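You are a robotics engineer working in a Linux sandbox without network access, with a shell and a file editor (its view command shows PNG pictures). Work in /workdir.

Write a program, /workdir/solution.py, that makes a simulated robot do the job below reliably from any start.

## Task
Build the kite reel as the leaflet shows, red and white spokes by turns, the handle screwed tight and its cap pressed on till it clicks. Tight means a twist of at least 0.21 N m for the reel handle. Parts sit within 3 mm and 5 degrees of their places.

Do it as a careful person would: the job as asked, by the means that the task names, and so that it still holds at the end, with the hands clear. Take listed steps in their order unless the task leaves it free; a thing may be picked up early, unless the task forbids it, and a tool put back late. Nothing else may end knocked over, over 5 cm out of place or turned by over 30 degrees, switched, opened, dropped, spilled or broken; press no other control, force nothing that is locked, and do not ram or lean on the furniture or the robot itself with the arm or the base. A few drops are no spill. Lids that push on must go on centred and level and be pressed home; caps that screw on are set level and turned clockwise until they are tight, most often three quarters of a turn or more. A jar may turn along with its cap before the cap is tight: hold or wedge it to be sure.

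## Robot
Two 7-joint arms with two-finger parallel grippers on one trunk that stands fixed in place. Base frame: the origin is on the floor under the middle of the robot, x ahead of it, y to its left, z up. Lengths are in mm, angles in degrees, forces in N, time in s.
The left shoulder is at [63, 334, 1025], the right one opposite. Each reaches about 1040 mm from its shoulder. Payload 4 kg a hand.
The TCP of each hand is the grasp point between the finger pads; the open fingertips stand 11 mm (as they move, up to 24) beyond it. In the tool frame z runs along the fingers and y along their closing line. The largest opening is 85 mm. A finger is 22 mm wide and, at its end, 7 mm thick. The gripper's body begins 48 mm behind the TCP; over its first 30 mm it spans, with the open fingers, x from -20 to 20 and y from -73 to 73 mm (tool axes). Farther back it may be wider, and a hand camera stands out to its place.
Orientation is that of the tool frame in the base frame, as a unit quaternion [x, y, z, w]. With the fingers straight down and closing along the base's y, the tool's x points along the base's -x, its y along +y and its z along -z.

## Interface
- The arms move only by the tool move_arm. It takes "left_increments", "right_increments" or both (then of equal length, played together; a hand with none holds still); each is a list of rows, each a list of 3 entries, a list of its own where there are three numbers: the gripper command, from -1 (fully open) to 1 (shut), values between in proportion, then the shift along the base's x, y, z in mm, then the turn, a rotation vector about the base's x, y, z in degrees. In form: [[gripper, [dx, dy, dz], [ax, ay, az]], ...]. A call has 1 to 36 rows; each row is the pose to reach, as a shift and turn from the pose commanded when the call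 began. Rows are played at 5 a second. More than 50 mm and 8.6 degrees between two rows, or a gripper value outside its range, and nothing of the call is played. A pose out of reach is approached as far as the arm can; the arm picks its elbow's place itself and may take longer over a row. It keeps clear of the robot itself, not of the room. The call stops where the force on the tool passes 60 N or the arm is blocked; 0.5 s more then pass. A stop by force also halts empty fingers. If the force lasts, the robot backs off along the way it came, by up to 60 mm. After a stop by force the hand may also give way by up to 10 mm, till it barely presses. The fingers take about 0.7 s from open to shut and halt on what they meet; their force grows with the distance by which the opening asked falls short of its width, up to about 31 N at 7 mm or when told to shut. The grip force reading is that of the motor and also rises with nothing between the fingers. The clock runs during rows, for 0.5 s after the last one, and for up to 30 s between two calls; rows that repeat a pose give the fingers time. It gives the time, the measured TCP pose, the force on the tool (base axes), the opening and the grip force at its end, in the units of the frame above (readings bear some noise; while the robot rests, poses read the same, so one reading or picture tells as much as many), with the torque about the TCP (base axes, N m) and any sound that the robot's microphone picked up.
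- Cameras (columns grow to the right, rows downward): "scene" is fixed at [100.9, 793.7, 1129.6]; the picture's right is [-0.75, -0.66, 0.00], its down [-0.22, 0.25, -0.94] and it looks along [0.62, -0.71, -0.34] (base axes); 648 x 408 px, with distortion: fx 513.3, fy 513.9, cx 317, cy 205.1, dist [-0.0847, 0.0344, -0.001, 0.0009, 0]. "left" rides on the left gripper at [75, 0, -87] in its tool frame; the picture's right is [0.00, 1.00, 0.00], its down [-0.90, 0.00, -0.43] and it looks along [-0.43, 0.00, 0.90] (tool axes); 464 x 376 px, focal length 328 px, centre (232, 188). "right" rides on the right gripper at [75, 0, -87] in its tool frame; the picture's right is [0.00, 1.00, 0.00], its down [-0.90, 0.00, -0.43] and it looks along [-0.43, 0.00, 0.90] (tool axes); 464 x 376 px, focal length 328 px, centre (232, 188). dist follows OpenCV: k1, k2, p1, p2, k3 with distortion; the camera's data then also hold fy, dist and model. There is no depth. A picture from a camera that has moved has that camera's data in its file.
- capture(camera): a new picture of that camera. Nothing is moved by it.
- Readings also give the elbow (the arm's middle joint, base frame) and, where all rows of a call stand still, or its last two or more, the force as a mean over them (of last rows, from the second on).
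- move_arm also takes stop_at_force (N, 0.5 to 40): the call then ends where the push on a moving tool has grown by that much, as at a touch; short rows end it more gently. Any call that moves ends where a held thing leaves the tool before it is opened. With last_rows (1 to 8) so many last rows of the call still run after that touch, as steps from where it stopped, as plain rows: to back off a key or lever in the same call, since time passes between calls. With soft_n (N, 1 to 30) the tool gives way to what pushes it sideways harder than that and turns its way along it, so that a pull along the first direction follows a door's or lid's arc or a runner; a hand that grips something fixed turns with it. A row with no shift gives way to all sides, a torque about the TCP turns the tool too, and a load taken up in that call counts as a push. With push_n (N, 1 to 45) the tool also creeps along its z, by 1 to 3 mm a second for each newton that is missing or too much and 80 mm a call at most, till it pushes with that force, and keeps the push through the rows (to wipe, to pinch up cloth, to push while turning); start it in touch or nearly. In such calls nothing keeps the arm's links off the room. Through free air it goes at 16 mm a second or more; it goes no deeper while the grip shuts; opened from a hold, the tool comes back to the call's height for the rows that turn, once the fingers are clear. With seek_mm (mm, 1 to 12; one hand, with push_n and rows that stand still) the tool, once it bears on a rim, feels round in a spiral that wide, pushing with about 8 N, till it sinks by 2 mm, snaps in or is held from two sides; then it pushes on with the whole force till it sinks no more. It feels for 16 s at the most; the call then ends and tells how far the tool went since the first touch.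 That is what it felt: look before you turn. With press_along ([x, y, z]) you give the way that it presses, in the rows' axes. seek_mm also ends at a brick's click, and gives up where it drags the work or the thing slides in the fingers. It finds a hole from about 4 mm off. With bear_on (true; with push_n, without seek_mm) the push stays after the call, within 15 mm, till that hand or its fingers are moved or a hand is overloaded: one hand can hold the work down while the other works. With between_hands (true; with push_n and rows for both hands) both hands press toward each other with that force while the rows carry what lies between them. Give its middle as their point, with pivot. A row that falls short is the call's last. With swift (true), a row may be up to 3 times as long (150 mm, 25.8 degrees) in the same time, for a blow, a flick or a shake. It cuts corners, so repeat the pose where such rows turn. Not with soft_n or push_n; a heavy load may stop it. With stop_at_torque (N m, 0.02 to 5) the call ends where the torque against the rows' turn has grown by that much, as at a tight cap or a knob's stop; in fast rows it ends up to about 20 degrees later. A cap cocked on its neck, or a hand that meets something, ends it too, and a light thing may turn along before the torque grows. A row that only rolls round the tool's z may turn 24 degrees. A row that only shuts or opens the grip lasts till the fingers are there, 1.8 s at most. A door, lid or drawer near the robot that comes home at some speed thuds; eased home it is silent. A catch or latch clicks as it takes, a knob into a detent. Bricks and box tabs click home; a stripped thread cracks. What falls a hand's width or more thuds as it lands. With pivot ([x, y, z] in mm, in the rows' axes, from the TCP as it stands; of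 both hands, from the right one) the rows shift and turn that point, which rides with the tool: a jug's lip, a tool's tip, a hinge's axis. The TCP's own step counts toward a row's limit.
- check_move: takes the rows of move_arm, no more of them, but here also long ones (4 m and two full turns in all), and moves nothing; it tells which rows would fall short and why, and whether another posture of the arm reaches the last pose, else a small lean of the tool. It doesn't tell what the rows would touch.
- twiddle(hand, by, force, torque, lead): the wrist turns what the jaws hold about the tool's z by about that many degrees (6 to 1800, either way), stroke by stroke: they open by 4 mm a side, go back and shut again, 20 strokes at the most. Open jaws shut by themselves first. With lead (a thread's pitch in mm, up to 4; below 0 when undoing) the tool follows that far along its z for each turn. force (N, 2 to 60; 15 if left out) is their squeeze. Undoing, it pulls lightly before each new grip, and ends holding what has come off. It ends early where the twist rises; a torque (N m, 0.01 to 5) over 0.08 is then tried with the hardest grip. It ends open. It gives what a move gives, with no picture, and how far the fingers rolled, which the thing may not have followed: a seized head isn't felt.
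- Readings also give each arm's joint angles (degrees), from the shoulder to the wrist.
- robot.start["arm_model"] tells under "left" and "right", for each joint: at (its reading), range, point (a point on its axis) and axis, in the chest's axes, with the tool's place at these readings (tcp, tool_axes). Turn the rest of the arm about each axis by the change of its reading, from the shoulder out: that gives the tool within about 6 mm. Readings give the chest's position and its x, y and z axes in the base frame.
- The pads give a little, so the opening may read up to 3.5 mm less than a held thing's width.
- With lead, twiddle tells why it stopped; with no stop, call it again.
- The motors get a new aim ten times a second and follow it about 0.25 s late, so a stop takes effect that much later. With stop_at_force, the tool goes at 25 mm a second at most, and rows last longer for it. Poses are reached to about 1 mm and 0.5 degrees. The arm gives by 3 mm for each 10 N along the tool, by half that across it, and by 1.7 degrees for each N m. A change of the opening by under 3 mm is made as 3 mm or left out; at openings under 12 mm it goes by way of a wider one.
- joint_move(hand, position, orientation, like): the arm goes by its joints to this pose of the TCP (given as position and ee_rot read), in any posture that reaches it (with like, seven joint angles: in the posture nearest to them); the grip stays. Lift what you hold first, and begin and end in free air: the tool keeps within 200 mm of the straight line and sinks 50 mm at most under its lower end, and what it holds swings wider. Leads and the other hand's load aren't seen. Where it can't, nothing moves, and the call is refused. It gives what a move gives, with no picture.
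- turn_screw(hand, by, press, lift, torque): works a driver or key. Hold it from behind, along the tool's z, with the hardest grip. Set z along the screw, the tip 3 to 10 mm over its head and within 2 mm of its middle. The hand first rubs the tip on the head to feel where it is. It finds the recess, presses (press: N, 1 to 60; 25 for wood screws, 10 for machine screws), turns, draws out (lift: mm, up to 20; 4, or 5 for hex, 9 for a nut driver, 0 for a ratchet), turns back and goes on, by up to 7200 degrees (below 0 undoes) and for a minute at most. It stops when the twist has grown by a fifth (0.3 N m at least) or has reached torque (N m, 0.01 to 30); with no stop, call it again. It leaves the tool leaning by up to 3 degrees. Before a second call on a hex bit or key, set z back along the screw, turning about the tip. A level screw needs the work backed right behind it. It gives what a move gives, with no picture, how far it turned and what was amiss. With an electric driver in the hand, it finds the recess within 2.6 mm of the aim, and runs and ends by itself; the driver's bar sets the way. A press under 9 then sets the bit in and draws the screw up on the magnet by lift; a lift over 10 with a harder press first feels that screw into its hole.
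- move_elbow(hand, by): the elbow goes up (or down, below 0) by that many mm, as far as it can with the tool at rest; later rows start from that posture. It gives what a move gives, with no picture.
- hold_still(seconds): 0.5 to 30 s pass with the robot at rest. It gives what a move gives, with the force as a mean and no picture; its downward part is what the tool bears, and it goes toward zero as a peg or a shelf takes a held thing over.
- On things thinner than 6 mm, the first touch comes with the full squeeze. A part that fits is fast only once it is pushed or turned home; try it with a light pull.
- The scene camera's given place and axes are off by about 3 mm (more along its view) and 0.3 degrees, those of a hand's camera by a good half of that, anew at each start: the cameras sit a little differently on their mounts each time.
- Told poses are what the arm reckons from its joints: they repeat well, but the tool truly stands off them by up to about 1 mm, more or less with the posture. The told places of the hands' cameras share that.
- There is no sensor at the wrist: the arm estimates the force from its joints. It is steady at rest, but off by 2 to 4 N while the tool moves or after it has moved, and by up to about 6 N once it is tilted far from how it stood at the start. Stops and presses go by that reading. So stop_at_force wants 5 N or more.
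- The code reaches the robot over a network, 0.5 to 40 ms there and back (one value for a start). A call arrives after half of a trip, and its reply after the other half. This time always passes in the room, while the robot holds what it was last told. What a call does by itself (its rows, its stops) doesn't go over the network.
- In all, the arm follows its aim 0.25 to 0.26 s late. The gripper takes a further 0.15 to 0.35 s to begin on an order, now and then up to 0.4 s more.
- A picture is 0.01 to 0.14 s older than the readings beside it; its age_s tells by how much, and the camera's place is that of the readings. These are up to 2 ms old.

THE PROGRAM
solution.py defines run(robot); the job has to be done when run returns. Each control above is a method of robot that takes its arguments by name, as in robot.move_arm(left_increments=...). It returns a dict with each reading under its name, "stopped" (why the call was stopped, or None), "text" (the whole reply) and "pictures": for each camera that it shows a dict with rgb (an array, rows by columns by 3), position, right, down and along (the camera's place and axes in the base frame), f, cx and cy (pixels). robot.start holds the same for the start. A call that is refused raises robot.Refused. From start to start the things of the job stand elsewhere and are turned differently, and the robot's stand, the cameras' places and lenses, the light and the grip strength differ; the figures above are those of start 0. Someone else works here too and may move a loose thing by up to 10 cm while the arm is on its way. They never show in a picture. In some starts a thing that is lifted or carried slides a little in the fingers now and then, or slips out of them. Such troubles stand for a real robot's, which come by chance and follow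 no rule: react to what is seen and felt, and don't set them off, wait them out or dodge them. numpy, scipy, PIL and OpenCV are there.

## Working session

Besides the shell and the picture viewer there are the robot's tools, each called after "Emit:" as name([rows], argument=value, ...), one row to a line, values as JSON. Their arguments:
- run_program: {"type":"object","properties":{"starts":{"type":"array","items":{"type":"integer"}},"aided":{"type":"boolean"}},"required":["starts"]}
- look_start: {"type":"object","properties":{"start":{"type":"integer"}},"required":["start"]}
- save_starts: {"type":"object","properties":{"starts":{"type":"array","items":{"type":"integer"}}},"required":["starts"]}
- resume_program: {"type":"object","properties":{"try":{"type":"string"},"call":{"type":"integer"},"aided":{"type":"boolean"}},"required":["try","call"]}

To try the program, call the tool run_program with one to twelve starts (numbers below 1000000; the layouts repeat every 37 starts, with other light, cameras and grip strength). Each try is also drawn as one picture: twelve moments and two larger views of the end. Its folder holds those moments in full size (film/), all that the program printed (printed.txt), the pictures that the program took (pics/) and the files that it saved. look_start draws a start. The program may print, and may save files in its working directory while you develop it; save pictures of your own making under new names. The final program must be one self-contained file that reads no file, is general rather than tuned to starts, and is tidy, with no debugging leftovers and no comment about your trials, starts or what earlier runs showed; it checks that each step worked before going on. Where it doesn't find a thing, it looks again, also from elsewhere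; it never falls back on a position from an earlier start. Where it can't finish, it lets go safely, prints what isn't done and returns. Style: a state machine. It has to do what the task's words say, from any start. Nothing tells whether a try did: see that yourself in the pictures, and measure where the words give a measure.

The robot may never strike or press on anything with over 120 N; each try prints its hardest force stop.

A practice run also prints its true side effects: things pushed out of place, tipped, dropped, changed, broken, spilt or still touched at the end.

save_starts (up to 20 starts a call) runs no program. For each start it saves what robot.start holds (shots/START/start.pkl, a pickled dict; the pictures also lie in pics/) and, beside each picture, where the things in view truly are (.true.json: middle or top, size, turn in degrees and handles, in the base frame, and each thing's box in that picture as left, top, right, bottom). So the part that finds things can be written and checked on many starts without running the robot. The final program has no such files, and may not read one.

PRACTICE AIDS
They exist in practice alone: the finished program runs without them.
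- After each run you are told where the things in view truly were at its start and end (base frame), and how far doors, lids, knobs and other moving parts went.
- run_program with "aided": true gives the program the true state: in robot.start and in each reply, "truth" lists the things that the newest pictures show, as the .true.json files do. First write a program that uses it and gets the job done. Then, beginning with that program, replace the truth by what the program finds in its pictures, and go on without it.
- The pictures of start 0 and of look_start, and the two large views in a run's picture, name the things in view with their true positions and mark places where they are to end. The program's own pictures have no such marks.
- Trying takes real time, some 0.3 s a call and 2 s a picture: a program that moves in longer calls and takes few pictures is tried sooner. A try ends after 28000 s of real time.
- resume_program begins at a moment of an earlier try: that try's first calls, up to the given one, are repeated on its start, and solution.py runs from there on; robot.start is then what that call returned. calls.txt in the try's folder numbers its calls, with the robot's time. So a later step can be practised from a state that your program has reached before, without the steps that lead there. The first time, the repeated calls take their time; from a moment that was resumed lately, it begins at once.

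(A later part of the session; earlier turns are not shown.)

```bash
cd /workdir && cat src/p3.py
```

```text
# ---------------------------------------------------------------- what is where

class Fault(Exception):
    """A step went wrong in a way that another try may mend."""


def level_attitude(R):
    """The attitude nearest to R that has its axis straight up or straight down."""
    return turn_onto(R[:, 2], UP * np.sign(R[2, 2])) @ R


def lying_attitude(yaw):
    return turn([0, 0, yaw]) @ turn([0, 90, 0])


class Bench:
    """The parts, and the board and the table that they lie on."""

    SURE = 0.42
    LIKELY = 0.3
    BOARD_HALF = np.array([170, 430])
    BOARD_THICKNESS = 9.0
    RACK_MIDDLE, RACK_HALF, RACK_HEIGHT = np.array([-35, 255]), np.array([20, 144]), 10.0

    def __init__(self):
        shapes = [BASE, DISC, *[RED_SPOKE] * 3, *[WHITE_SPOKE] * 3,
                  BEARING, CAP, HANDLE, HUB, COLLAR]
        self.things = [Thing(shape) for shape in shapes]
        self.base, self.disc = self.things[:2]
        self.board_top = 744.0
        self.board = None

    def one(self, shape):
        return next(thing for thing in self.things if thing.shape is shape)

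    def known(self, *but):
        return [thing for thing in self.things if thing.pose is not None and thing not in but]

    def fitted(self):
        return [thing for thing in self.things if thing.seat is not None]

    def obstacles(self, *but):
        """Points on all known parts but these, and on the rack's edge."""
        return np.concatenate([thing.skin for thing in self.known(*but)] + [self.rack_edge])

    @property
    def rack_edge(self):
        along = np.linspace(-1, 1, 60)
        outline = [(side, step) for side in (-1, 1) for step in along]
        outline += [(step, side) for side in (-1, 1) for step in along[::6]]
        points = self.board.out(np.pad(self.RACK_MIDDLE + self.RACK_HALF * outline, ((0, 0), (0, 1))))
        return points * [1, 1, 0] + UP * (self.board_top + self.RACK_HEIGHT - 1)

    def set_reel(self, pose):
        self.base.pose = pose
        for thing in self.fitted():
            thing.pose = pose * thing.seat

    def beyond_board(self, points):
        """How far the points lie outside the board's outline; below 0 inside."""
        return (np.abs(self.board.into(points)[..., :2]) - self.BOARD_HALF).max(-1)

    def beyond_rack(self, points):
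        local = self.board.into(points)[..., :2]
        return (np.abs(local - self.RACK_MIDDLE) - self.RACK_HALF).max(-1)

    def ground(self, points):
        """The height of the table, the board or the rack under the points."""
        return (self.board_top - self.BOARD_THICKNESS * (self.beyond_board(points) > 3)
                + self.RACK_HEIGHT * (self.beyond_rack(points) < 0))

    def place_board(self):
        """Takes the board's place from the spokes in its rack, and its height from the base."""
        spokes = np.array([thing.pose.p for thing in self.known()
                           if thing.shape in (RED_SPOKE, WHITE_SPOKE) and thing.lean < 15])
        if len(spokes) < 3 or self.base.pose is None:
            raise Fault('the rack of spokes or the disc with the axle was not found')
        slope = np.polyfit(spokes[:, 1], spokes[:, 0], 1)[0]
        ends = spokes[[spokes[:, 1].argmin(), spokes[:, 1].argmax()]]
        rack = Pose(ends.mean(0), turn([0, 0, -np.degrees(np.arctan(slope))]))
        self.board = rack * Pose([*-self.RACK_MIDDLE, 0])
        if abs(self.base.pose.p[2] - self.board_top) > 7:
            self.board_top = self.base.pose.p[2]

    def settle(self, thing):
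        """Sets a thing that rests level, or nearly so, exactly on what bears it."""
        shape, pose = thing.shape, thing.pose
        levels = [self.board_top - self.BOARD_THICKNESS, self.board_top]
        beyond = self.beyond_board(thing.middle)
        if abs(beyond) > shape.radius + 4 or shape in (BASE, DISC):
            levels = [levels[int(beyond < 0)]]
        if abs(thing.lean - 90) < 5:
            attitude = turn_onto(pose.axis, pose.axis * [1, 1, 0]) @ pose.R
        elif min(thing.lean, 180 - thing.lean) < (5 if shape.height > 30 else 11):
            attitude = level_attitude(pose.R)
        else:
            return
        rests = [resting_pose(shape, attitude, np.array([*thing.middle[:2], level]))
                 for level in levels]
        misses = [abs(rest.out(shape.middle)[2] - thing.middle[2]) for rest in rests]
        if min(misses) < 6:
            thing.pose = rests[int(np.argmin(misses))]

    def refine(self, thing, pose, views, first):
        """The score and pose of the best fit to the views, starting from a pose seen in one."""
        shape, others = thing.shape, self.known(thing)
        model = Thing(shape, pose)
        lying = abs(model.lean - 90) < 45
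        lean = 8.0 if lying else 0.3 if shape.holes else 2.0
        model.pose = fit_pose([first], model, others, [4, 4, 1, lean, lean, lean], 5, False)
        ray = unit(first.camera.p - model.middle)
        starts = [(model.pose.moved(ray * rise / ray[2]), lean) for rise in (3, -6)]
        if self.board is not None and abs(self.beyond_board(model.middle)) < shape.size + 5:
            local = self.board.into(model.middle)[:2]
            side = int((np.abs(local) - self.BOARD_HALF).argmax())
            edge = np.cross(UP, self.board.R[:, side] * np.sign(local[side]))
            if not shape.holes and (lying or shape.height < 30):
                slope = turn(edge * (12 if lying else 22))
                starts.append((model.pose.turned(slope, model.middle), 6.0))
        fits = []
        for model.pose, lean in starts:
            model.pose = fit_pose(views, model, others, [4, 4, 3, lean, lean, lean], 5, False)
            if not any(model.overlaps(other) for other in others if other.seat is None):
                fits.append((judge(views, model, others), model.pose))
        return max(fits, key=lambda fit: fit[0], default=(0.0, pose))

    def attitudes(self, shape, usual):
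        """The attitudes in which a part usually rests, or those of one that has fallen."""
        if shape.holes:
            return [np.eye(3)] if usual else []
        if usual != (shape is HANDLE):
            return [np.eye(3)]
        period = 180 if shape.two_way else 360
        step = 7.5 if shape.height > 30 else 15
        lying = [lying_attitude(yaw) for yaw in np.arange(0, period, step)]
        return lying + [OVER] * (shape is CAP)

    def find(self, things, views, usual=True, sure=SURE):
        """Looks for these things, all of one shape, in the views and notes those it finds."""
        shape = things[0].shape
        attitudes = self.attitudes(shape, usual)
        step = 4.0 if len(attitudes) > 1 else 2.0
        places = [(self.board_top - 3, None, np.inf)]
        if self.board is not None and self.base.pose is not None and shape is not BASE:
            places.append((self.deck.pose.p[2] + self.deck.shape.holes[1], self.deck.middle, 85))
        hits = sorted(((score, pose, view) for view in views for place in places
                       for score, pose in sweep(view, shape, attitudes, step, *place)),
                      key=lambda hit: -hit[0])
        tried, fits = [], []
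        for _, pose, view in hits:
            model = Thing(shape, pose)
            if any(model.overlaps(other) for other in self.known(*things) + tried):
                continue
            tried.append(model)
            same_hand = [other for other in views if other.side == view.side]
            fits.append((*self.refine(things[0], pose, same_hand, view), same_hand))
            if len(tried) > len(things) + 3:
                break
        missing = list(things)
        for score, pose, same_hand in sorted(fits, key=lambda fit: -fit[0]):
            model = Thing(shape, pose)
            taken = any(model.overlaps(thing) for thing in things if thing not in missing)
            if missing and score > sure and not taken:
                thing = missing.pop(0)
                thing.pose, thing.views = pose, same_hand
                if shape.holes:
                    thing.pose = fit_spin(same_hand, thing, self.known(thing))
                if self.board is not None:
                    self.settle(thing)
        return not missing

    def find_discs(self, views):
        """The two discs look alike: each is the one whose middle fits it better."""
        for thing, rival in ((self.base, DISC), (self.disc, BASE)):
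            if thing.pose is None and self.find([thing], views):
                swapped = thing.pose.moved(UP * (thing.shape.holes[1] - rival.holes[1]))
                if judge(thing.views, Thing(rival, swapped), []) > judge(thing.views, thing, []):
                    thing.pose = None

    def follow(self, thing, view, reach=8.0):
        """Updates a loose thing from a new view; tells whether it is about where it was."""
        others = self.known(thing)
        model = Thing(thing.shape, thing.pose)
        level = min(model.lean, 180 - model.lean) < 1
        lean, spin = (0.1, 1.0) if level else (2.0, 8.0)
        for span in (reach, 3.0):
            model.pose = fit_pose([view], model, others, [5, 5, 0.3, lean, lean, spin], span)
        if judge([view], model, others) < self.LIKELY:
            return False
        stayed = flat_distance(model.middle, thing.middle) < 5
        thing.views = [old for old in thing.views if stayed and old.side == view.side][-3:] + [view]
        if not level and len(thing.views) > 1:
            model.pose = fit_pose(thing.views, model, others, [2, 2, 2, 4, 4, 4], 3.0)
            self.settle(model)
            model.pose = fit_pose([view], model, others, [2, 2, 0.1, 0.1, 0.1, 2], 3.0)
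        thing.pose = model.pose
        return True

    @property
    def deck(self):
        """The reel's upper disc."""
        return self.disc if self.disc.seat else self.base

    def follow_reel(self, view, reach=8.0):
        """Updates the reel from a new view; tells whether it is about where it was."""
        before, deck = self.base.pose, self.deck
        reel = [self.base, *self.fitted()]
        loose = self.known(*reel)
        level = [0.05, 0.05]
        self.set_reel(fit_motion([view], [deck], self.known(deck), [6, 6, 0.5, *level, 0.1], reach,
                                 holes=False) * before)
        filled = [round(bearing_of(thing.seat.p) / 60) % 6 for thing in self.fitted()
                  if thing.seat.p[:2].any() and deck is self.base]
        centred = [thing for thing in self.fitted() if thing is not deck and not thing.seat.p[:2].any()]
        spun = fit_spin([view], deck, loose + centred, filled)
        self.set_reel(spun * deck.pose.inverse() * self.base.pose)
        pose = fit_motion([view], reel, loose, [2, 2, 0.7, *level, 1.5], 3.0) * self.base.pose
        self.set_reel(Pose(pose.p, level_attitude(pose.R)))
        if judge([view], deck, self.known(deck)) < self.SURE:
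            self.set_reel(before)
            return False
        return True

    def free_spots(self, thing, radius):
        """Places on the board, and how much room a thing of this radius has at each."""
        xs, ys = (np.arange(-half + 32, half - 31, 12.0) for half in self.BOARD_HALF)
        spots = self.board.out(np.stack(np.meshgrid(xs, ys, [0]), -1).reshape(-1, 3))
        spots[:, 2] = self.board_top
        room = self.beyond_rack(spots)
        for other in self.known(thing):
            if other.middle[2] - other.shape.size < self.board_top + 100:
                apart = np.linalg.norm(spots[:, None, :2] - other.skin[::3, :2], axis=-1)
                room = np.minimum(room, apart.min(1))
        return spots, room - radius
```

```bash
cd /workdir && cat src/p4.py
```

```text
# ---------------------------------------------------------------- the arms

class Arm:
    """One arm with its hand, its camera and what it holds."""

    UPPER_ARM, FOREARM, HAND = 421.0, 314.0, 310.0
    OPEN = 85.3

    def __init__(self, robot, side):
        self.robot, self.side = robot, side
        start = robot.start
        chest = Pose(start['chest position'], np.array(start['chest axes']).T)
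        self.shoulder = chest.out(start['arm_model'][side]['point'][1])
        self.senses = np.where(np.arange(7) % 2, 1, 1 if side == 'left' else -1)
        self.mount_error = Pose([0, 0, 0])
        self.command = -1.0
        self.load = self.hold = None
        self.heard_click = False
        self.note(start)

    def note(self, reply):
        def reading(name):
            return np.array(reply[f'{self.side}_{name}'], float)

        self.pose = Pose(reading('position'), Rotation.from_quat(reading('ee_rot')).as_matrix())
        self.gap, self.joints = float(reading('finger_gap')), reading('joint angles') * self.senses
        self.force, self.torque = reading('ft_force'), reading('wrist_torque')
        self.stopped = reply['stopped'] or ''
        self.heard_click |= bool(re.search('heard:.*(snap|click)', reply['text']))
        if self.load is not None:
            thing = self.load
            thing.pose = self.pose * self.hold
            if 'left the tool' in self.stopped or self.gap < thing.shape.width / 2:
                self.load = None
                thing.lose()
                raise Fault(f'the {thing.shape.name} slipped out of the {self.side} hand')

    def take(self, thing):
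        self.load, self.hold = thing, self.pose.inverse() * thing.pose

    def azimuth(self, point):
        return bearing_of(point - self.shoulder)

    def posture(self, pose):
        """Joint angles for the pose with the elbow up, and the strain that it takes: 0 when
        it is easy, infinite when it is out of reach."""
        wrist = pose.p - self.HAND * pose.axis - self.shoulder
        span = np.linalg.norm(wrist)
        a, b, c = self.UPPER_ARM, self.FOREARM, np.clip(span, 200, 734)
        pitch = angle_between(UP, wrist) - np.degrees(np.arccos((a * a + c * c - b * b) / (2 * a * c)))
        elbow = 180 - np.degrees(np.arccos((a * a + b * b - c * c) / (2 * a * b)))
        forearm = turn([0, 0, bearing_of(wrist)]) @ turn([0, pitch + elbow, 0])
        hand = forearm.T @ pose.R @ turn([0, 0, 180])
        swivel = wrap(bearing_of(hand[:, 2]), 180)
        hand = turn([0, 0, -swivel]) @ hand
        bend = np.degrees(np.arctan2(hand[0, 2], hand[2, 2]))
        roll = bearing_of((turn([0, -bend, 0]) @ hand)[:, 0])
        joints = np.array([-bearing_of(wrist), pitch, 0, elbow, swivel, bend, roll])
        if not 255 < span < 727 or abs(bend) > 110 or abs(roll) > 158:
            return joints, np.inf
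        return joints, (0.15 * max(span - 680, 0) + 0.02 * abs(roll) + 0.1 * max(abs(roll) - 110, 0)
                        + 0.02 * abs(swivel) + 0.2 * max(12 - abs(bend), 0))

    def strain(self, *poses):
        return max(self.posture(pose)[1] for pose in poses)

    def route(self, goal, step):
        """Poses in a straight line to the goal; the wrist rolls the way that its range allows."""
        start = self.pose
        roll = turn_of(start.R.T @ turn_onto(goal.axis, start.axis) @ goal.R)[2]
        if angle_between(start.axis, goal.axis) > 45 or abs(roll) > 45:
            roll = self.posture(goal)[0][6] - self.joints[6]
        swing = turn_of(goal.R @ turn([0, 0, -roll]) @ start.R.T)

        def attitude(share):
            return turn(swing * share) @ start.R @ turn([0, 0, roll * share])

        pace = max(np.linalg.norm(turn_of(attitude(s + 0.01) @ attitude(s).T)) for s in (0, 0.5, 1))
        count = int(max(np.linalg.norm(goal.p - start.p) / step, pace * 100 / 7.5)) + 1
        return [Pose(start.p + (goal.p - start.p) * share, attitude(share))
                for share in np.arange(1, count + 1) / count]

    def rows(self, poses):
        return [[self.command, (pose.p - self.pose.p).tolist(),
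                 turn_of(pose.R @ self.pose.R.T).tolist()] for pose in poses]

    def send(self, rows, **options):
        self.note(self.robot.move_arm(**{f'{self.side}_increments': rows}, **options))

    def reaches(self, poses):
        rows = self.rows(poses[::-1][::len(poses) // 30 + 1][::-1])
        return 'short' not in self.robot.check_move(**{f'{self.side}_increments': rows})['text']

    def play(self, poses):
        """Goes through the poses, which are a row apart, in free air."""
        calls = np.array_split(np.arange(len(poses)), len(poses) // 22 + 1)
        for call in calls:
            rows = self.rows([poses[i] for i in call])
            self.send(rows + rows[-1:])
            self.check_arrival(poses[call[-1]])

    def check_arrival(self, goal):
        if (self.stopped or np.linalg.norm(self.pose.p - goal.p) > 8
                or np.linalg.norm(turn_of(self.pose.R @ goal.R.T)) > 5):
            raise Fault(f'the {self.side} arm did not get to {goal.p.round()} {self.stopped}')

    def go(self, goal, step=40.0):
        self.play(self.route(goal, step))

    def swing_to(self, goal):
        """Goes to the goal by the joints, into the posture with the elbow up."""
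        self.note(self.robot.joint_move(
            hand=self.side, position=goal.p.tolist(),
            orientation=Rotation.from_matrix(goal.R).as_quat().tolist(),
            like=(self.posture(goal)[0] * self.senses).tolist()))
        self.check_arrival(goal)

    def aim(self, goal, within=0.35):
        """Corrects what a move has missed sideways."""
        for _ in range(4):
            if (flat_distance(self.pose.p, goal.p) < within and abs(self.pose.p[2] - goal.p[2]) < 2
                    and np.linalg.norm(turn_of(self.pose.R @ goal.R.T)) < within):
                break
            self.go(goal, 10.0)

    def feel_to(self, goal, force=10.0, step=5.0):
        """Moves to the goal, but stops at a touch. Tells whether it touched."""
        poses = self.route(goal, step)
        for call in np.array_split(np.arange(len(poses)), len(poses) // 36 + 1):
            self.send(self.rows([poses[i] for i in call]), stop_at_force=force)
            if self.stopped:
                return True
        self.check_arrival(goal)
        return False

    def rise(self, height):
        self.go(self.pose.moved(UP * height), 20.0)

    def stay(self, count=2, **options):
        self.send([[self.command, [0, 0, 0], [0, 0, 0]]] * count, **options)

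    def open_to(self, gap):
        self.load = None
        self.command = 1 - 2 * min(gap, self.OPEN) / self.OPEN
        self.stay()

    def shut(self):
        self.command = 1.0
        self.stay()

    def roll(self, angle, sink=0.0):
        """Rolls the hand about its own axis; above 0 is clockwise when it points down."""
        count = int(abs(angle) / 22) + 1
        self.send([[self.command, [0, 0, -sink * share], (self.pose.axis * angle * share).tolist()]
                   for share in np.arange(1, count + 1) / count])

    def look(self):
        picture = self.robot.capture(camera=self.side)['pictures'][self.side]
        return View(picture, self.side, self.pose, self.gap, self.mount_error)

    def fit_hold(self, view, thing):
        """Shift and turn of the thing (tool frame) between the pads that fit the view best."""
        def place(x, _):
            return view.tool * nudge(x, UP * 12) * view.tool.inverse(), view.camera

        x = fit_edges([view], [thing], [], place, [3, 0.5, 3, 0.5, 5, 1], 9.0)
        closer = Thing(thing.shape, place(x, view)[0] * thing.pose)
        return x + fit_edges([view], [closer], [], place, [1, 0.3, 1, 0.3, 2, 1], 3.0)

    def measure_hold(self, view):
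        """Updates how the load sits in the fingers, if it has slid."""
        thing = self.load
        x = self.fit_hold(view, thing)
        slid = Thing(thing.shape, self.pose * nudge(x, UP * 12) * self.hold)
        self.hold_fit = (x, judge([view], thing, []), judge([view], slid, []))
        shift = np.linalg.norm(view.project(slid.skin) - view.project(thing.skin), axis=1).mean()
        if shift > 2.0 and judge([view], slid, []) > judge([view], thing, []):
            thing.pose = slid.pose
            self.take(thing)


# ---------------------------------------------------------------- planning

class Planner:
    """Chooses grips and ways that are in reach and clear of the parts."""

    def __init__(self, bench):
        self.bench = bench

    def headroom(self, tool, gap):
        """How far the fingertips, and the rest of the hand, are above the ground."""
        boxes = hand_boxes(gap)
        corners = np.array([[np.where(pick, high, low) * [1, side, 1] for side in (1, -1)
                             for pick in itertools.product((0, 1), repeat=3)]
                            for low, high in boxes])
        corners = tool.out(corners)
        above = (corners[..., 2] - self.bench.ground(corners)).min(1)
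        return above[0], above[1:].min()

    def room(self, tool, gap, obstacles):
        """How far the hand is from the nearest obstacle."""
        near = obstacles[np.linalg.norm(obstacles - tool.p + 130 * tool.axis, axis=1) < 230]
        return box_distances(tool.into(near), hand_boxes(gap)).min(initial=50.0)

    def grip_on(self, shape, pose, yaw, tilt, gap):
        """The hand's pose in the part's frame, as deep as the ground lets it go, or None."""
        axes = tool_axes(yaw, tilt)
        floor = shape.holes[1] if shape.holes else -np.inf
        for depth in np.arange(shape.grip_depth, finger_length(shape.width) - 0.9, 0.5):
            grip = Pose(UP * shape.grip_height - depth * axes[:, 2], axes)
            tips = grip.out([[x, 0, finger_length(shape.width)] for x in (-11, 11)])
            room = [self.headroom(pose * grip, opening) for opening in (shape.width, gap)]
            if min(room[0][1], room[1][1]) < -5:
                break
            if tips[:, 2].min() > floor + 1 and (np.min(room, 0) > [0.9, 4]).all():
                return grip
        return None

    def picks(self, arm, thing, tilt):
        """(cost, the thing's pose, grip, opening) for each way to take it with this tilt."""
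        shape, obstacles = thing.shape, self.bench.obstacles(thing)
        lying = abs(thing.lean - 90) < 45
        poses = [thing.pose]
        if shape.two_way:
            poses.append(thing.pose * Pose(UP * shape.height, OVER))
        for pose in poses:
            first = bearing_of(pose.R.T @ (-UP if lying else self.bench.board.R[:, 0]))
            for yaw, spare in itertools.product(first + np.arange(0, 360, 180 if lying else 15),
                                                (24, 13)):
                gap = shape.width + spare
                tool = pose * Pose(UP * shape.grip_height, tool_axes(yaw, tilt))
                if tool.axis[2] > -0.65 or arm.strain(tool) == np.inf:
                    continue
                middle = self.grip_on(shape, pose, yaw, tilt, gap)
                for shift in () if middle is None else (0, 4, -4):
                    grip = middle * Pose([shift, 0, 0])
                    tool = pose * grip
                    room = self.room(tool, gap, obstacles)
                    cost = (arm.strain(tool, tool.moved(UP * 70)) - min(room, 14) - spare / 4
                            + 1.5 * grip.into(UP * shape.grip_height)[2] + 0.6 * abs(shift))
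                    if room > 3 and cost < np.inf and self.headroom(tool, gap)[0] > 0.8:
                        yield cost, pose, grip, gap
                    if room > 8:
                        break

    def placing(self, arm, thing, hold, goal, spins, lift):
        """(cost, pose of the hand) for the best of these spins with which a thing that is held
        this way is brought to the goal from above."""
        obstacles, gap = self.bench.obstacles(thing), thing.shape.width + 12
        best = (np.inf, None)
        for spin in spins:
            tool = goal * Pose([0, 0, 0], turn([0, 0, spin])) * hold.inverse()
            strain = arm.strain(tool, tool.moved(UP * lift))
            if strain - 14 >= best[0]:
                continue
            tips, body = self.headroom(tool, gap)
            room = min(self.room(tool, gap, obstacles), body)
            if tips > -2 and room > -1 and strain - min(room, 14) < best[0]:
                best = (strain - min(room, 14), tool)
        return best

    def plan(self, arm, thing, tilts, goals, spins, lift):
        """The cheapest (pose of the thing, grip, opening, goal) for taking the thing to one of
        the goals, which come with costs of their own; None if there is no way."""
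        best = (np.inf, None)
        for tilt in tilts:
            ways = sorted(self.picks(arm, thing, tilt), key=lambda way: way[0])
            for (cost, pose, grip, gap), (extra, goal) in itertools.product(ways[:2], goals):
                cost += extra + 0.3 * abs(tilt - tilts[0])
                if cost - 14 < best[0]:
                    cost += self.placing(arm, thing, grip.inverse(), goal, spins, lift)[0]
                    if cost < best[0]:
                        best = (cost, (pose, grip, gap, goal))
        return best[1]

    def is_clear(self, arm, tool, obstacles):
        margin = 22.0 if arm.load is None else 6.0 if arm.load.shape is BASE else 12.0
        if min(*self.headroom(tool, arm.gap), self.room(tool, arm.gap, obstacles)) < margin:
            return False
        if arm.load is None:
            return True
        load = Thing(arm.load.shape, tool * arm.hold)
        skin = load.skin
        return min(load.distances(obstacles).min(),
                   (skin[:, 2] - self.bench.ground(skin)).min()) > margin

    def way(self, arm, goal):
        """Poses, a row apart, that lead over everything to the goal or to a clear place above
        it: first up, then across, then down."""
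        obstacles = self.bench.obstacles(arm.load)
        line = [arm.pose] + arm.route(goal, 20.0)
        heights = []
        for pose in line:
            lift = 0.0
            while lift < 300 and not self.is_clear(arm, pose.moved(UP * lift), obstacles):
                lift += 8.0
            heights.append(pose.p[2] + lift)
        padded = np.pad(heights, 1, 'edge')
        tops = np.max([padded[:-2], padded[1:-1], padded[2:]], 0)
        tops = np.minimum(np.maximum.accumulate(tops), np.maximum.accumulate(tops[::-1])[::-1])
        for i in range(1, len(tops)):
            tops[i] = max(tops[i], tops[i - 1] - 32)
            tops[-1 - i] = max(tops[-1 - i], tops[-i] - 32)
        across = [Pose([*pose.p[:2], top], pose.R) for pose, top in zip(line, tops)]
        up, down = tops[0] - arm.pose.p[2], heights[-1] - tops[-1]
        return ([arm.pose.moved(UP * z) for z in np.linspace(0, up, int(up / 20) + 2)[1:-1]] + across
                + [across[-1].moved(UP * z) for z in np.linspace(0, down, int(-down / 20) + 2)[1:]])
```

```bash
cd /workdir && sed -n 1,345p src/p5.py
```

```text
# ---------------------------------------------------------------- the job

AXLE_TIP = 137.0
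SEATS = {HUB: 15.0, DISC: 80.0, BEARING: 103.0, COLLAR: 112.0, HANDLE: 124.0, CAP: 214.0}
THREAD_LENGTH = 6.0
ANY_SPIN = np.arange(0, 360, 15)
HOLE_SPINS = np.arange(0, 360, 60)
UPRIGHT_TILTS = (0, 12, -12, 25, -25)


class Job:
    """The state machine. A state does its step, checks it and names the next state."""

    TRIES = 9

    def __init__(self, robot):
        self.robot = robot
        self.bench = Bench()
        self.planner = Planner(self.bench)
        self.left, self.right = Arm(robot, 'left'), Arm(robot, 'right')
        self.state = 'survey'
        self.steps = {
            'survey': self.survey,
            'disc with axle': self.bring_base,
            'hub': lambda: self.fit_on_axle(HUB, drop=9.0),
            **{f'red spoke {n + 1}': functools.partial(self.fit_spoke, RED_SPOKE, 2 * n)
               for n in range(3)},
            **{f'white spoke {n + 1}': functools.partial(self.fit_spoke, WHITE_SPOKE, 2 * n + 1)
               for n in range(3)},
            'drilled disc': lambda: self.fit_on_axle(DISC),
            'ball bearing': lambda: self.fit_on_axle(BEARING, drop=2.0),
            'brass collar': lambda: self.fit_on_axle(COLLAR),
            'handle set on': self.set_handle_on,
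            'handle run down': self.run_handle_down,
            'handle tight': self.tighten_handle,
            'cap set on': self.set_cap_on,
            'cap pressed home': self.press_cap,
            'last look': self.check_reel}

    def run(self):
        states = list(self.steps)
        faults = dict.fromkeys(states, 0)
        while self.state != 'done' and faults[self.state] < self.TRIES:
            try:
                if faults[self.state]:
                    self.recover()
                following = self.steps[self.state]()
                self.state = following or (states + ['done'])[states.index(self.state) + 1]
            except (Fault, self.robot.Refused) as fault:
                print(f'{self.state}: {fault}')
                faults[self.state] += 1
        if self.state == 'done':
            print('the kite reel is built')
        else:
            print('not done:', ', '.join(states[states.index(self.state):]))
        self.finish()

    def recover(self):
        """After a fault: an empty hand opens and rises clear of whatever is near it."""
        for arm in (self.right, self.left):
            if arm.load is None:
                if arm.command > 0 and arm.gap > 3:
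                    arm.open_to(arm.gap + 14)
                self.back_off(arm)

    def back_off(self, arm):
        low = self.bench.board_top + 135 - arm.pose.p[2]
        if low > 0 and arm.strain(arm.pose.moved(UP * low)) < np.inf:
            arm.rise(low)

    def finish(self):
        """Puts down whatever is still held and takes the hands clear."""
        for arm in (self.left, self.right):
            for step in (self.set_aside, self.park):
                try:
                    step(arm)
                except (Fault, self.robot.Refused) as fault:
                    print(f'clearing the {arm.side} hand: {fault}')

    # ---- moving about

    def other(self, arm):
        return self.right if arm is self.left else self.left

    def parking(self, arm):
        return Pose(arm.shoulder + [380, np.sign(arm.shoulder[1]) * 170, 10], tool_axes(0))

    def park(self, arm):
        if self.bench.board is not None and flat_distance(arm.pose.p, self.parking(arm).p) > 20:
            self.travel(arm, self.parking(arm), alone=False)

    def travel(self, arm, goal, alone=True):
        """Takes the hand over everything to the goal, or as low above it as is clear."""
        if alone and abs(goal.p[1] - self.other(arm).pose.p[1]) < 400:
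            self.park(self.other(arm))
        poses = self.planner.way(arm, goal)
        turning = np.linalg.norm(turn_of(goal.R @ arm.pose.R.T)) > 60
        if not (turning or abs(arm.joints[4]) > 80) or arm.reaches(poses):
            arm.play(poses)
            return
        arm.go(self.airy(arm, arm.pose, arm.pose.R), 20.0)
        arm.swing_to(self.airy(arm, goal, goal.R))
        arm.play(self.planner.way(arm, goal))

    def airy(self, arm, pose, R):
        """A pose in reach, high above the parts, over or short of the given one."""
        high = Pose([*pose.p[:2], self.bench.board_top + 290], R)
        inward = -heading(arm.azimuth(pose.p))
        options = [high.moved(inward * back) for back in (0, 40, 80, 120)]
        return next((option for option in options if arm.strain(option) < np.inf), options[-1])

    def view_of(self, arm, point, yaw, tilt, distance):
        """The hand's pose from which its camera has the point a little above the middle."""
        axes = tool_axes(yaw, tilt)
        return Pose(point - axes @ np.array([75 - 0.33 * distance, 0, distance - 87]), axes)

    def look_from_two_sides(self, point, arm=None):
        arms = [arm] if arm else sorted((self.left, self.right),
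                                        key=lambda arm: flat_distance(arm.shoulder, point))
        for arm in arms:
            facing = arm.azimuth(point)
            for tilt in (20, 35):
                poses = [self.view_of(arm, point, facing, tilt, 250).turned(
                    turn(heading(facing) * swing), point) for swing in (-22, 22)]
                if arm.strain(*poses) < np.inf and arm.load is None:
                    self.travel(arm, poses[0])
                    arm.open_to(arm.OPEN)
                    views = [arm.look()]
                    self.travel(arm, poses[1])
                    return views + [arm.look()]
        return []

    def look_over_table(self, shift=(0, 0)):
        views = []
        for arm, ys in ((self.right, (-420, -230, -40)), (self.left, (160, 360, 560))):
            if arm.load is not None:
                continue
            poses = [Pose([565 + shift[0], y + shift[1], self.bench.board_top + 276], tool_axes(0, 25))
                     for y in ys]
            poses = [pose for pose in poses if arm.strain(pose) < np.inf]
            if self.bench.board is None:
                arm.swing_to(poses[0])
            else:
                self.travel(arm, poses[0])
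            arm.open_to(arm.OPEN)
            for pose in poses:
                arm.go(pose)
                views.append(arm.look())
            arm.go(self.parking(arm))
        return views

    # ---- finding things

    def survey(self):
        bench, views = self.bench, []
        bench.board = None
        for arm in (self.left, self.right):
            arm.swing_to(self.parking(arm))
        for shift in ((0, 0), (90, 95)):
            views += self.look_over_table(shift)
            bench.find_discs(views)
            for shape in (RED_SPOKE, WHITE_SPOKE):
                bench.find([thing for thing in bench.things if thing.shape is shape], views)
            if len(bench.known()) >= 8:
                break
        bench.place_board()
        for thing in bench.known():
            bench.settle(thing)
        for shape in (BEARING, CAP, HANDLE, HUB, COLLAR):
            things = [bench.one(shape)]
            bench.find(things, views) or bench.find(things, views, usual=False)
        for disc in (bench.base, bench.disc):
            self.locate(disc)
        for arm in (self.right, self.left):
            self.calibrate(arm, min(bench.base, bench.disc,
                                    key=lambda disc: flat_distance(disc.middle, arm.shoulder)))
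        for view in views:
            view.camera = view.told * getattr(self, view.side).mount_error
        for thing in bench.known(bench.base, bench.disc):
            thing.pose = fit_pose(thing.views, thing, bench.known(thing), [4, 4, 1, 0.3, 0.3, 1], 5)
        bench.place_board()
        for thing in bench.known():
            bench.settle(thing)

    def calibrate(self, arm, disc):
        """Finds how the camera sits on the hand, from views of a disc with the wrist rolled."""
        facing = arm.azimuth(disc.middle)
        options = [tool_axes(facing, tilt) for tilt in (0, 10, 20, 30)]
        options = [Pose(disc.pose.p - 225 * axes[:, 2], axes) for axes in options]
        above = min(options, key=lambda pose: arm.strain(pose) + 0.1 * angle_between(pose.axis, -UP))
        self.travel(arm, above * Pose([0, 0, 0], turn([0, 0, -100])))
        views = [arm.look()]
        for _ in range(2):
            arm.roll(100)
            arm.stay()
            views.append(arm.look())
        others = self.bench.known(disc)

        def place(x, view):
            return nudge(x[6:], disc.pose.p), view.told * Pose(x[:3], turn(x[3:6]))

        spread = [3, 3, 3, 0.3, 0.3, 0.2, 5, 5, 0.1, 0.1, 0.1, 2]
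        x = fit_edges(views, [disc], others, place, spread, 9.0)
        mount_error = Pose(x[:3], turn(x[3:6]))
        model = Thing(disc.shape, nudge(x[6:], disc.pose.p) * disc.pose)
        for view in views:
            view.camera = view.told * mount_error
        if min(judge([view], model, others) for view in views) < self.bench.SURE:
            disc.lose()
            raise Fault(f'the {disc.shape.name} was not where it had been seen')
        arm.mount_error, disc.pose = mount_error, model.pose
        self.calibration = x

    def spot(self, thing, views):
        if thing.shape.holes:
            self.bench.find_discs(views)
        elif not self.bench.find([thing], views):
            self.bench.find([thing], views, usual=False)
        return thing.pose is not None

    def locate(self, thing):
        """Makes sure that a loose thing's place is known: looks near where it was last seen,
        then all over the table."""
        if thing.pose is not None:
            return
        if thing.last_seen is not None:
            near = np.array([*thing.last_seen[:2], self.bench.board_top + 20])
            if self.spot(thing, self.look_from_two_sides(near)):
                return
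        for shift in ((0, 0), (90, 95), (110, -60)):
            if self.spot(thing, self.look_over_table(shift)):
                return
        raise Fault(f'the {thing.shape.name} was not found')

    def study(self, thing):
        """Measures height and slope of a thing that does not simply stand on the board."""
        bench = self.bench
        inside = bench.beyond_board(thing.middle) < -min(thing.shape.size + 5, 40)
        if inside and thing.lean < 5 and abs(thing.pose.p[2] - bench.board_top) < 3:
            return
        views = self.look_from_two_sides(thing.middle)
        if views:
            score, pose = bench.refine(thing, thing.pose, views, views[0])
            if score < bench.SURE:
                thing.lose()
                if not self.spot(thing, views):
                    raise Fault(f'the {thing.shape.name} was not where it had been seen')
            else:
                thing.pose, thing.views = pose, views
                bench.settle(thing)

    def watch_reel(self, view):
        """Updates the reel's place from the view, where it may have been moved to."""
        bench = self.bench
        if bench.follow_reel(view):
            return
        deck, before = bench.deck, bench.base.pose
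        hits = sweep(view, deck.shape, [np.eye(3)], 2.5, deck.pose.p[2], deck.middle, 130)
        for _, pose in sorted(hits, key=lambda hit: -hit[0])[:3]:
            bench.set_reel(before.moved((pose.p - deck.pose.p) * [1, 1, 0]))
            if bench.follow_reel(view):
                raise Fault('the reel has been moved')
            bench.set_reel(before)
        raise Fault('the reel is not to be seen')

    def look_at_reel(self, arm, above=0.0):
        """Looks at the reel from over its top, or as near to that as the arm reaches."""
        bench = self.bench
        top = max(thing.skin[:, 2].max() for thing in [bench.base, *bench.fitted()])
        over = np.array([*bench.base.pose.p[:2], max(top, bench.board_top + above) + 50])
        facing = arm.azimuth(over)
        poses = [Pose(over - back * heading(facing), tool_axes(facing, tilt))
                 for back, tilt in ((25, 8), (40, 16), (70, 28), (120, 45), (170, 58))]
        self.travel(arm, next((pose for pose in poses if arm.strain(pose) < 5), poses[-1]))
        return arm.look()

    # ---- taking and putting

    def pick(self, arm, thing, pose, grip, gap):
        """Takes the thing, which is looked at again from above and between the fingers."""
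        bench, shape = self.bench, thing.shape
        thing.pose = pose
        if arm.gap < gap - 2 or arm.gap > gap + 4:
            arm.open_to(gap)
        self.travel(arm, (pose * grip).moved(UP * 30))
        view = arm.look()
        if not bench.follow(thing, view):
            thing.lose()
            self.spot(thing, [view])
            raise Fault(f'the {shape.name} was not where it had been seen')
        if flat_distance(thing.pose.p, pose.p) > 9:
            raise Fault(f'the {shape.name} has moved')
        grasp = thing.pose * grip
        arm.go(Pose([*grasp.p[:2], arm.pose.p[2]], grasp.R))
        if arm.feel_to(grasp, force=9.0):
            if arm.pose.p[2] > grasp.p[2] + 2:
                raise Fault(f'the fingers met something above the {shape.name}')
            arm.rise(2.5)
        view = arm.look()
        found = bench.follow(thing, view, reach=6.0)
        miss = arm.pose.into((thing.pose * grip).p)
        if not found or abs(miss[0]) > 3.5 or abs(miss[1]) > 5:
            thing.lose()
            raise Fault(f'the {shape.name} is not between the fingers')
        if np.abs(miss[:2]).max() > 1.2:
            arm.go(Pose([*(thing.pose * grip).p[:2], arm.pose.p[2]], arm.pose.R))
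        arm.shut()
        if abs(arm.gap - shape.width) > 3:
            thing.lose()
            raise Fault(f'the fingers did not close on the {shape.name}')
        hold = arm.pose.inverse() * thing.pose
        held_at = hold.out(UP * shape.grip_height)
        hold = hold.turned(turn_onto(hold.axis, hold.axis * [1, 0, 1]), held_at)
        thing.pose = arm.pose * hold.moved(held_at * [0, -1, 0])
        arm.take(thing)

    def let_go(self, arm):
        arm.open_to(arm.load.shape.width + 14)

    def hand_pose(self, arm, goal, spins, lift):
        tool = self.planner.placing(arm, arm.load, arm.hold, goal, spins, lift)[1]
        if tool is None:
            raise Fault(f'no way to bring the {arm.load.shape.name} to its place')
        return tool

    def put_down(self, arm, goal, spins=ANY_SPIN):
        thing = arm.load
        self.travel(arm, self.hand_pose(arm, goal, spins, 30))
        arm.measure_hold(arm.look())
        tool = self.hand_pose(arm, goal, spins, 30)
        self.travel(arm, tool)
        if not arm.feel_to(tool.moved(UP * 4)):
            arm.feel_to(tool.moved(UP * -9), force=7.0, step=1.5)
        miss = arm.pose.p[2] - tool.p[2]
        if miss > 10:
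            raise Fault(f'the {thing.shape.name} met something on its way down')
        self.let_go(arm)
        thing.pose, thing.views = Pose([*thing.pose.p[:2], goal.p[2]], thing.pose.R), []
        self.bench.settle(thing)

    def set_aside(self, arm):
        """Puts the load down on a free place, upright if it can stand."""
        thing = arm.load
```

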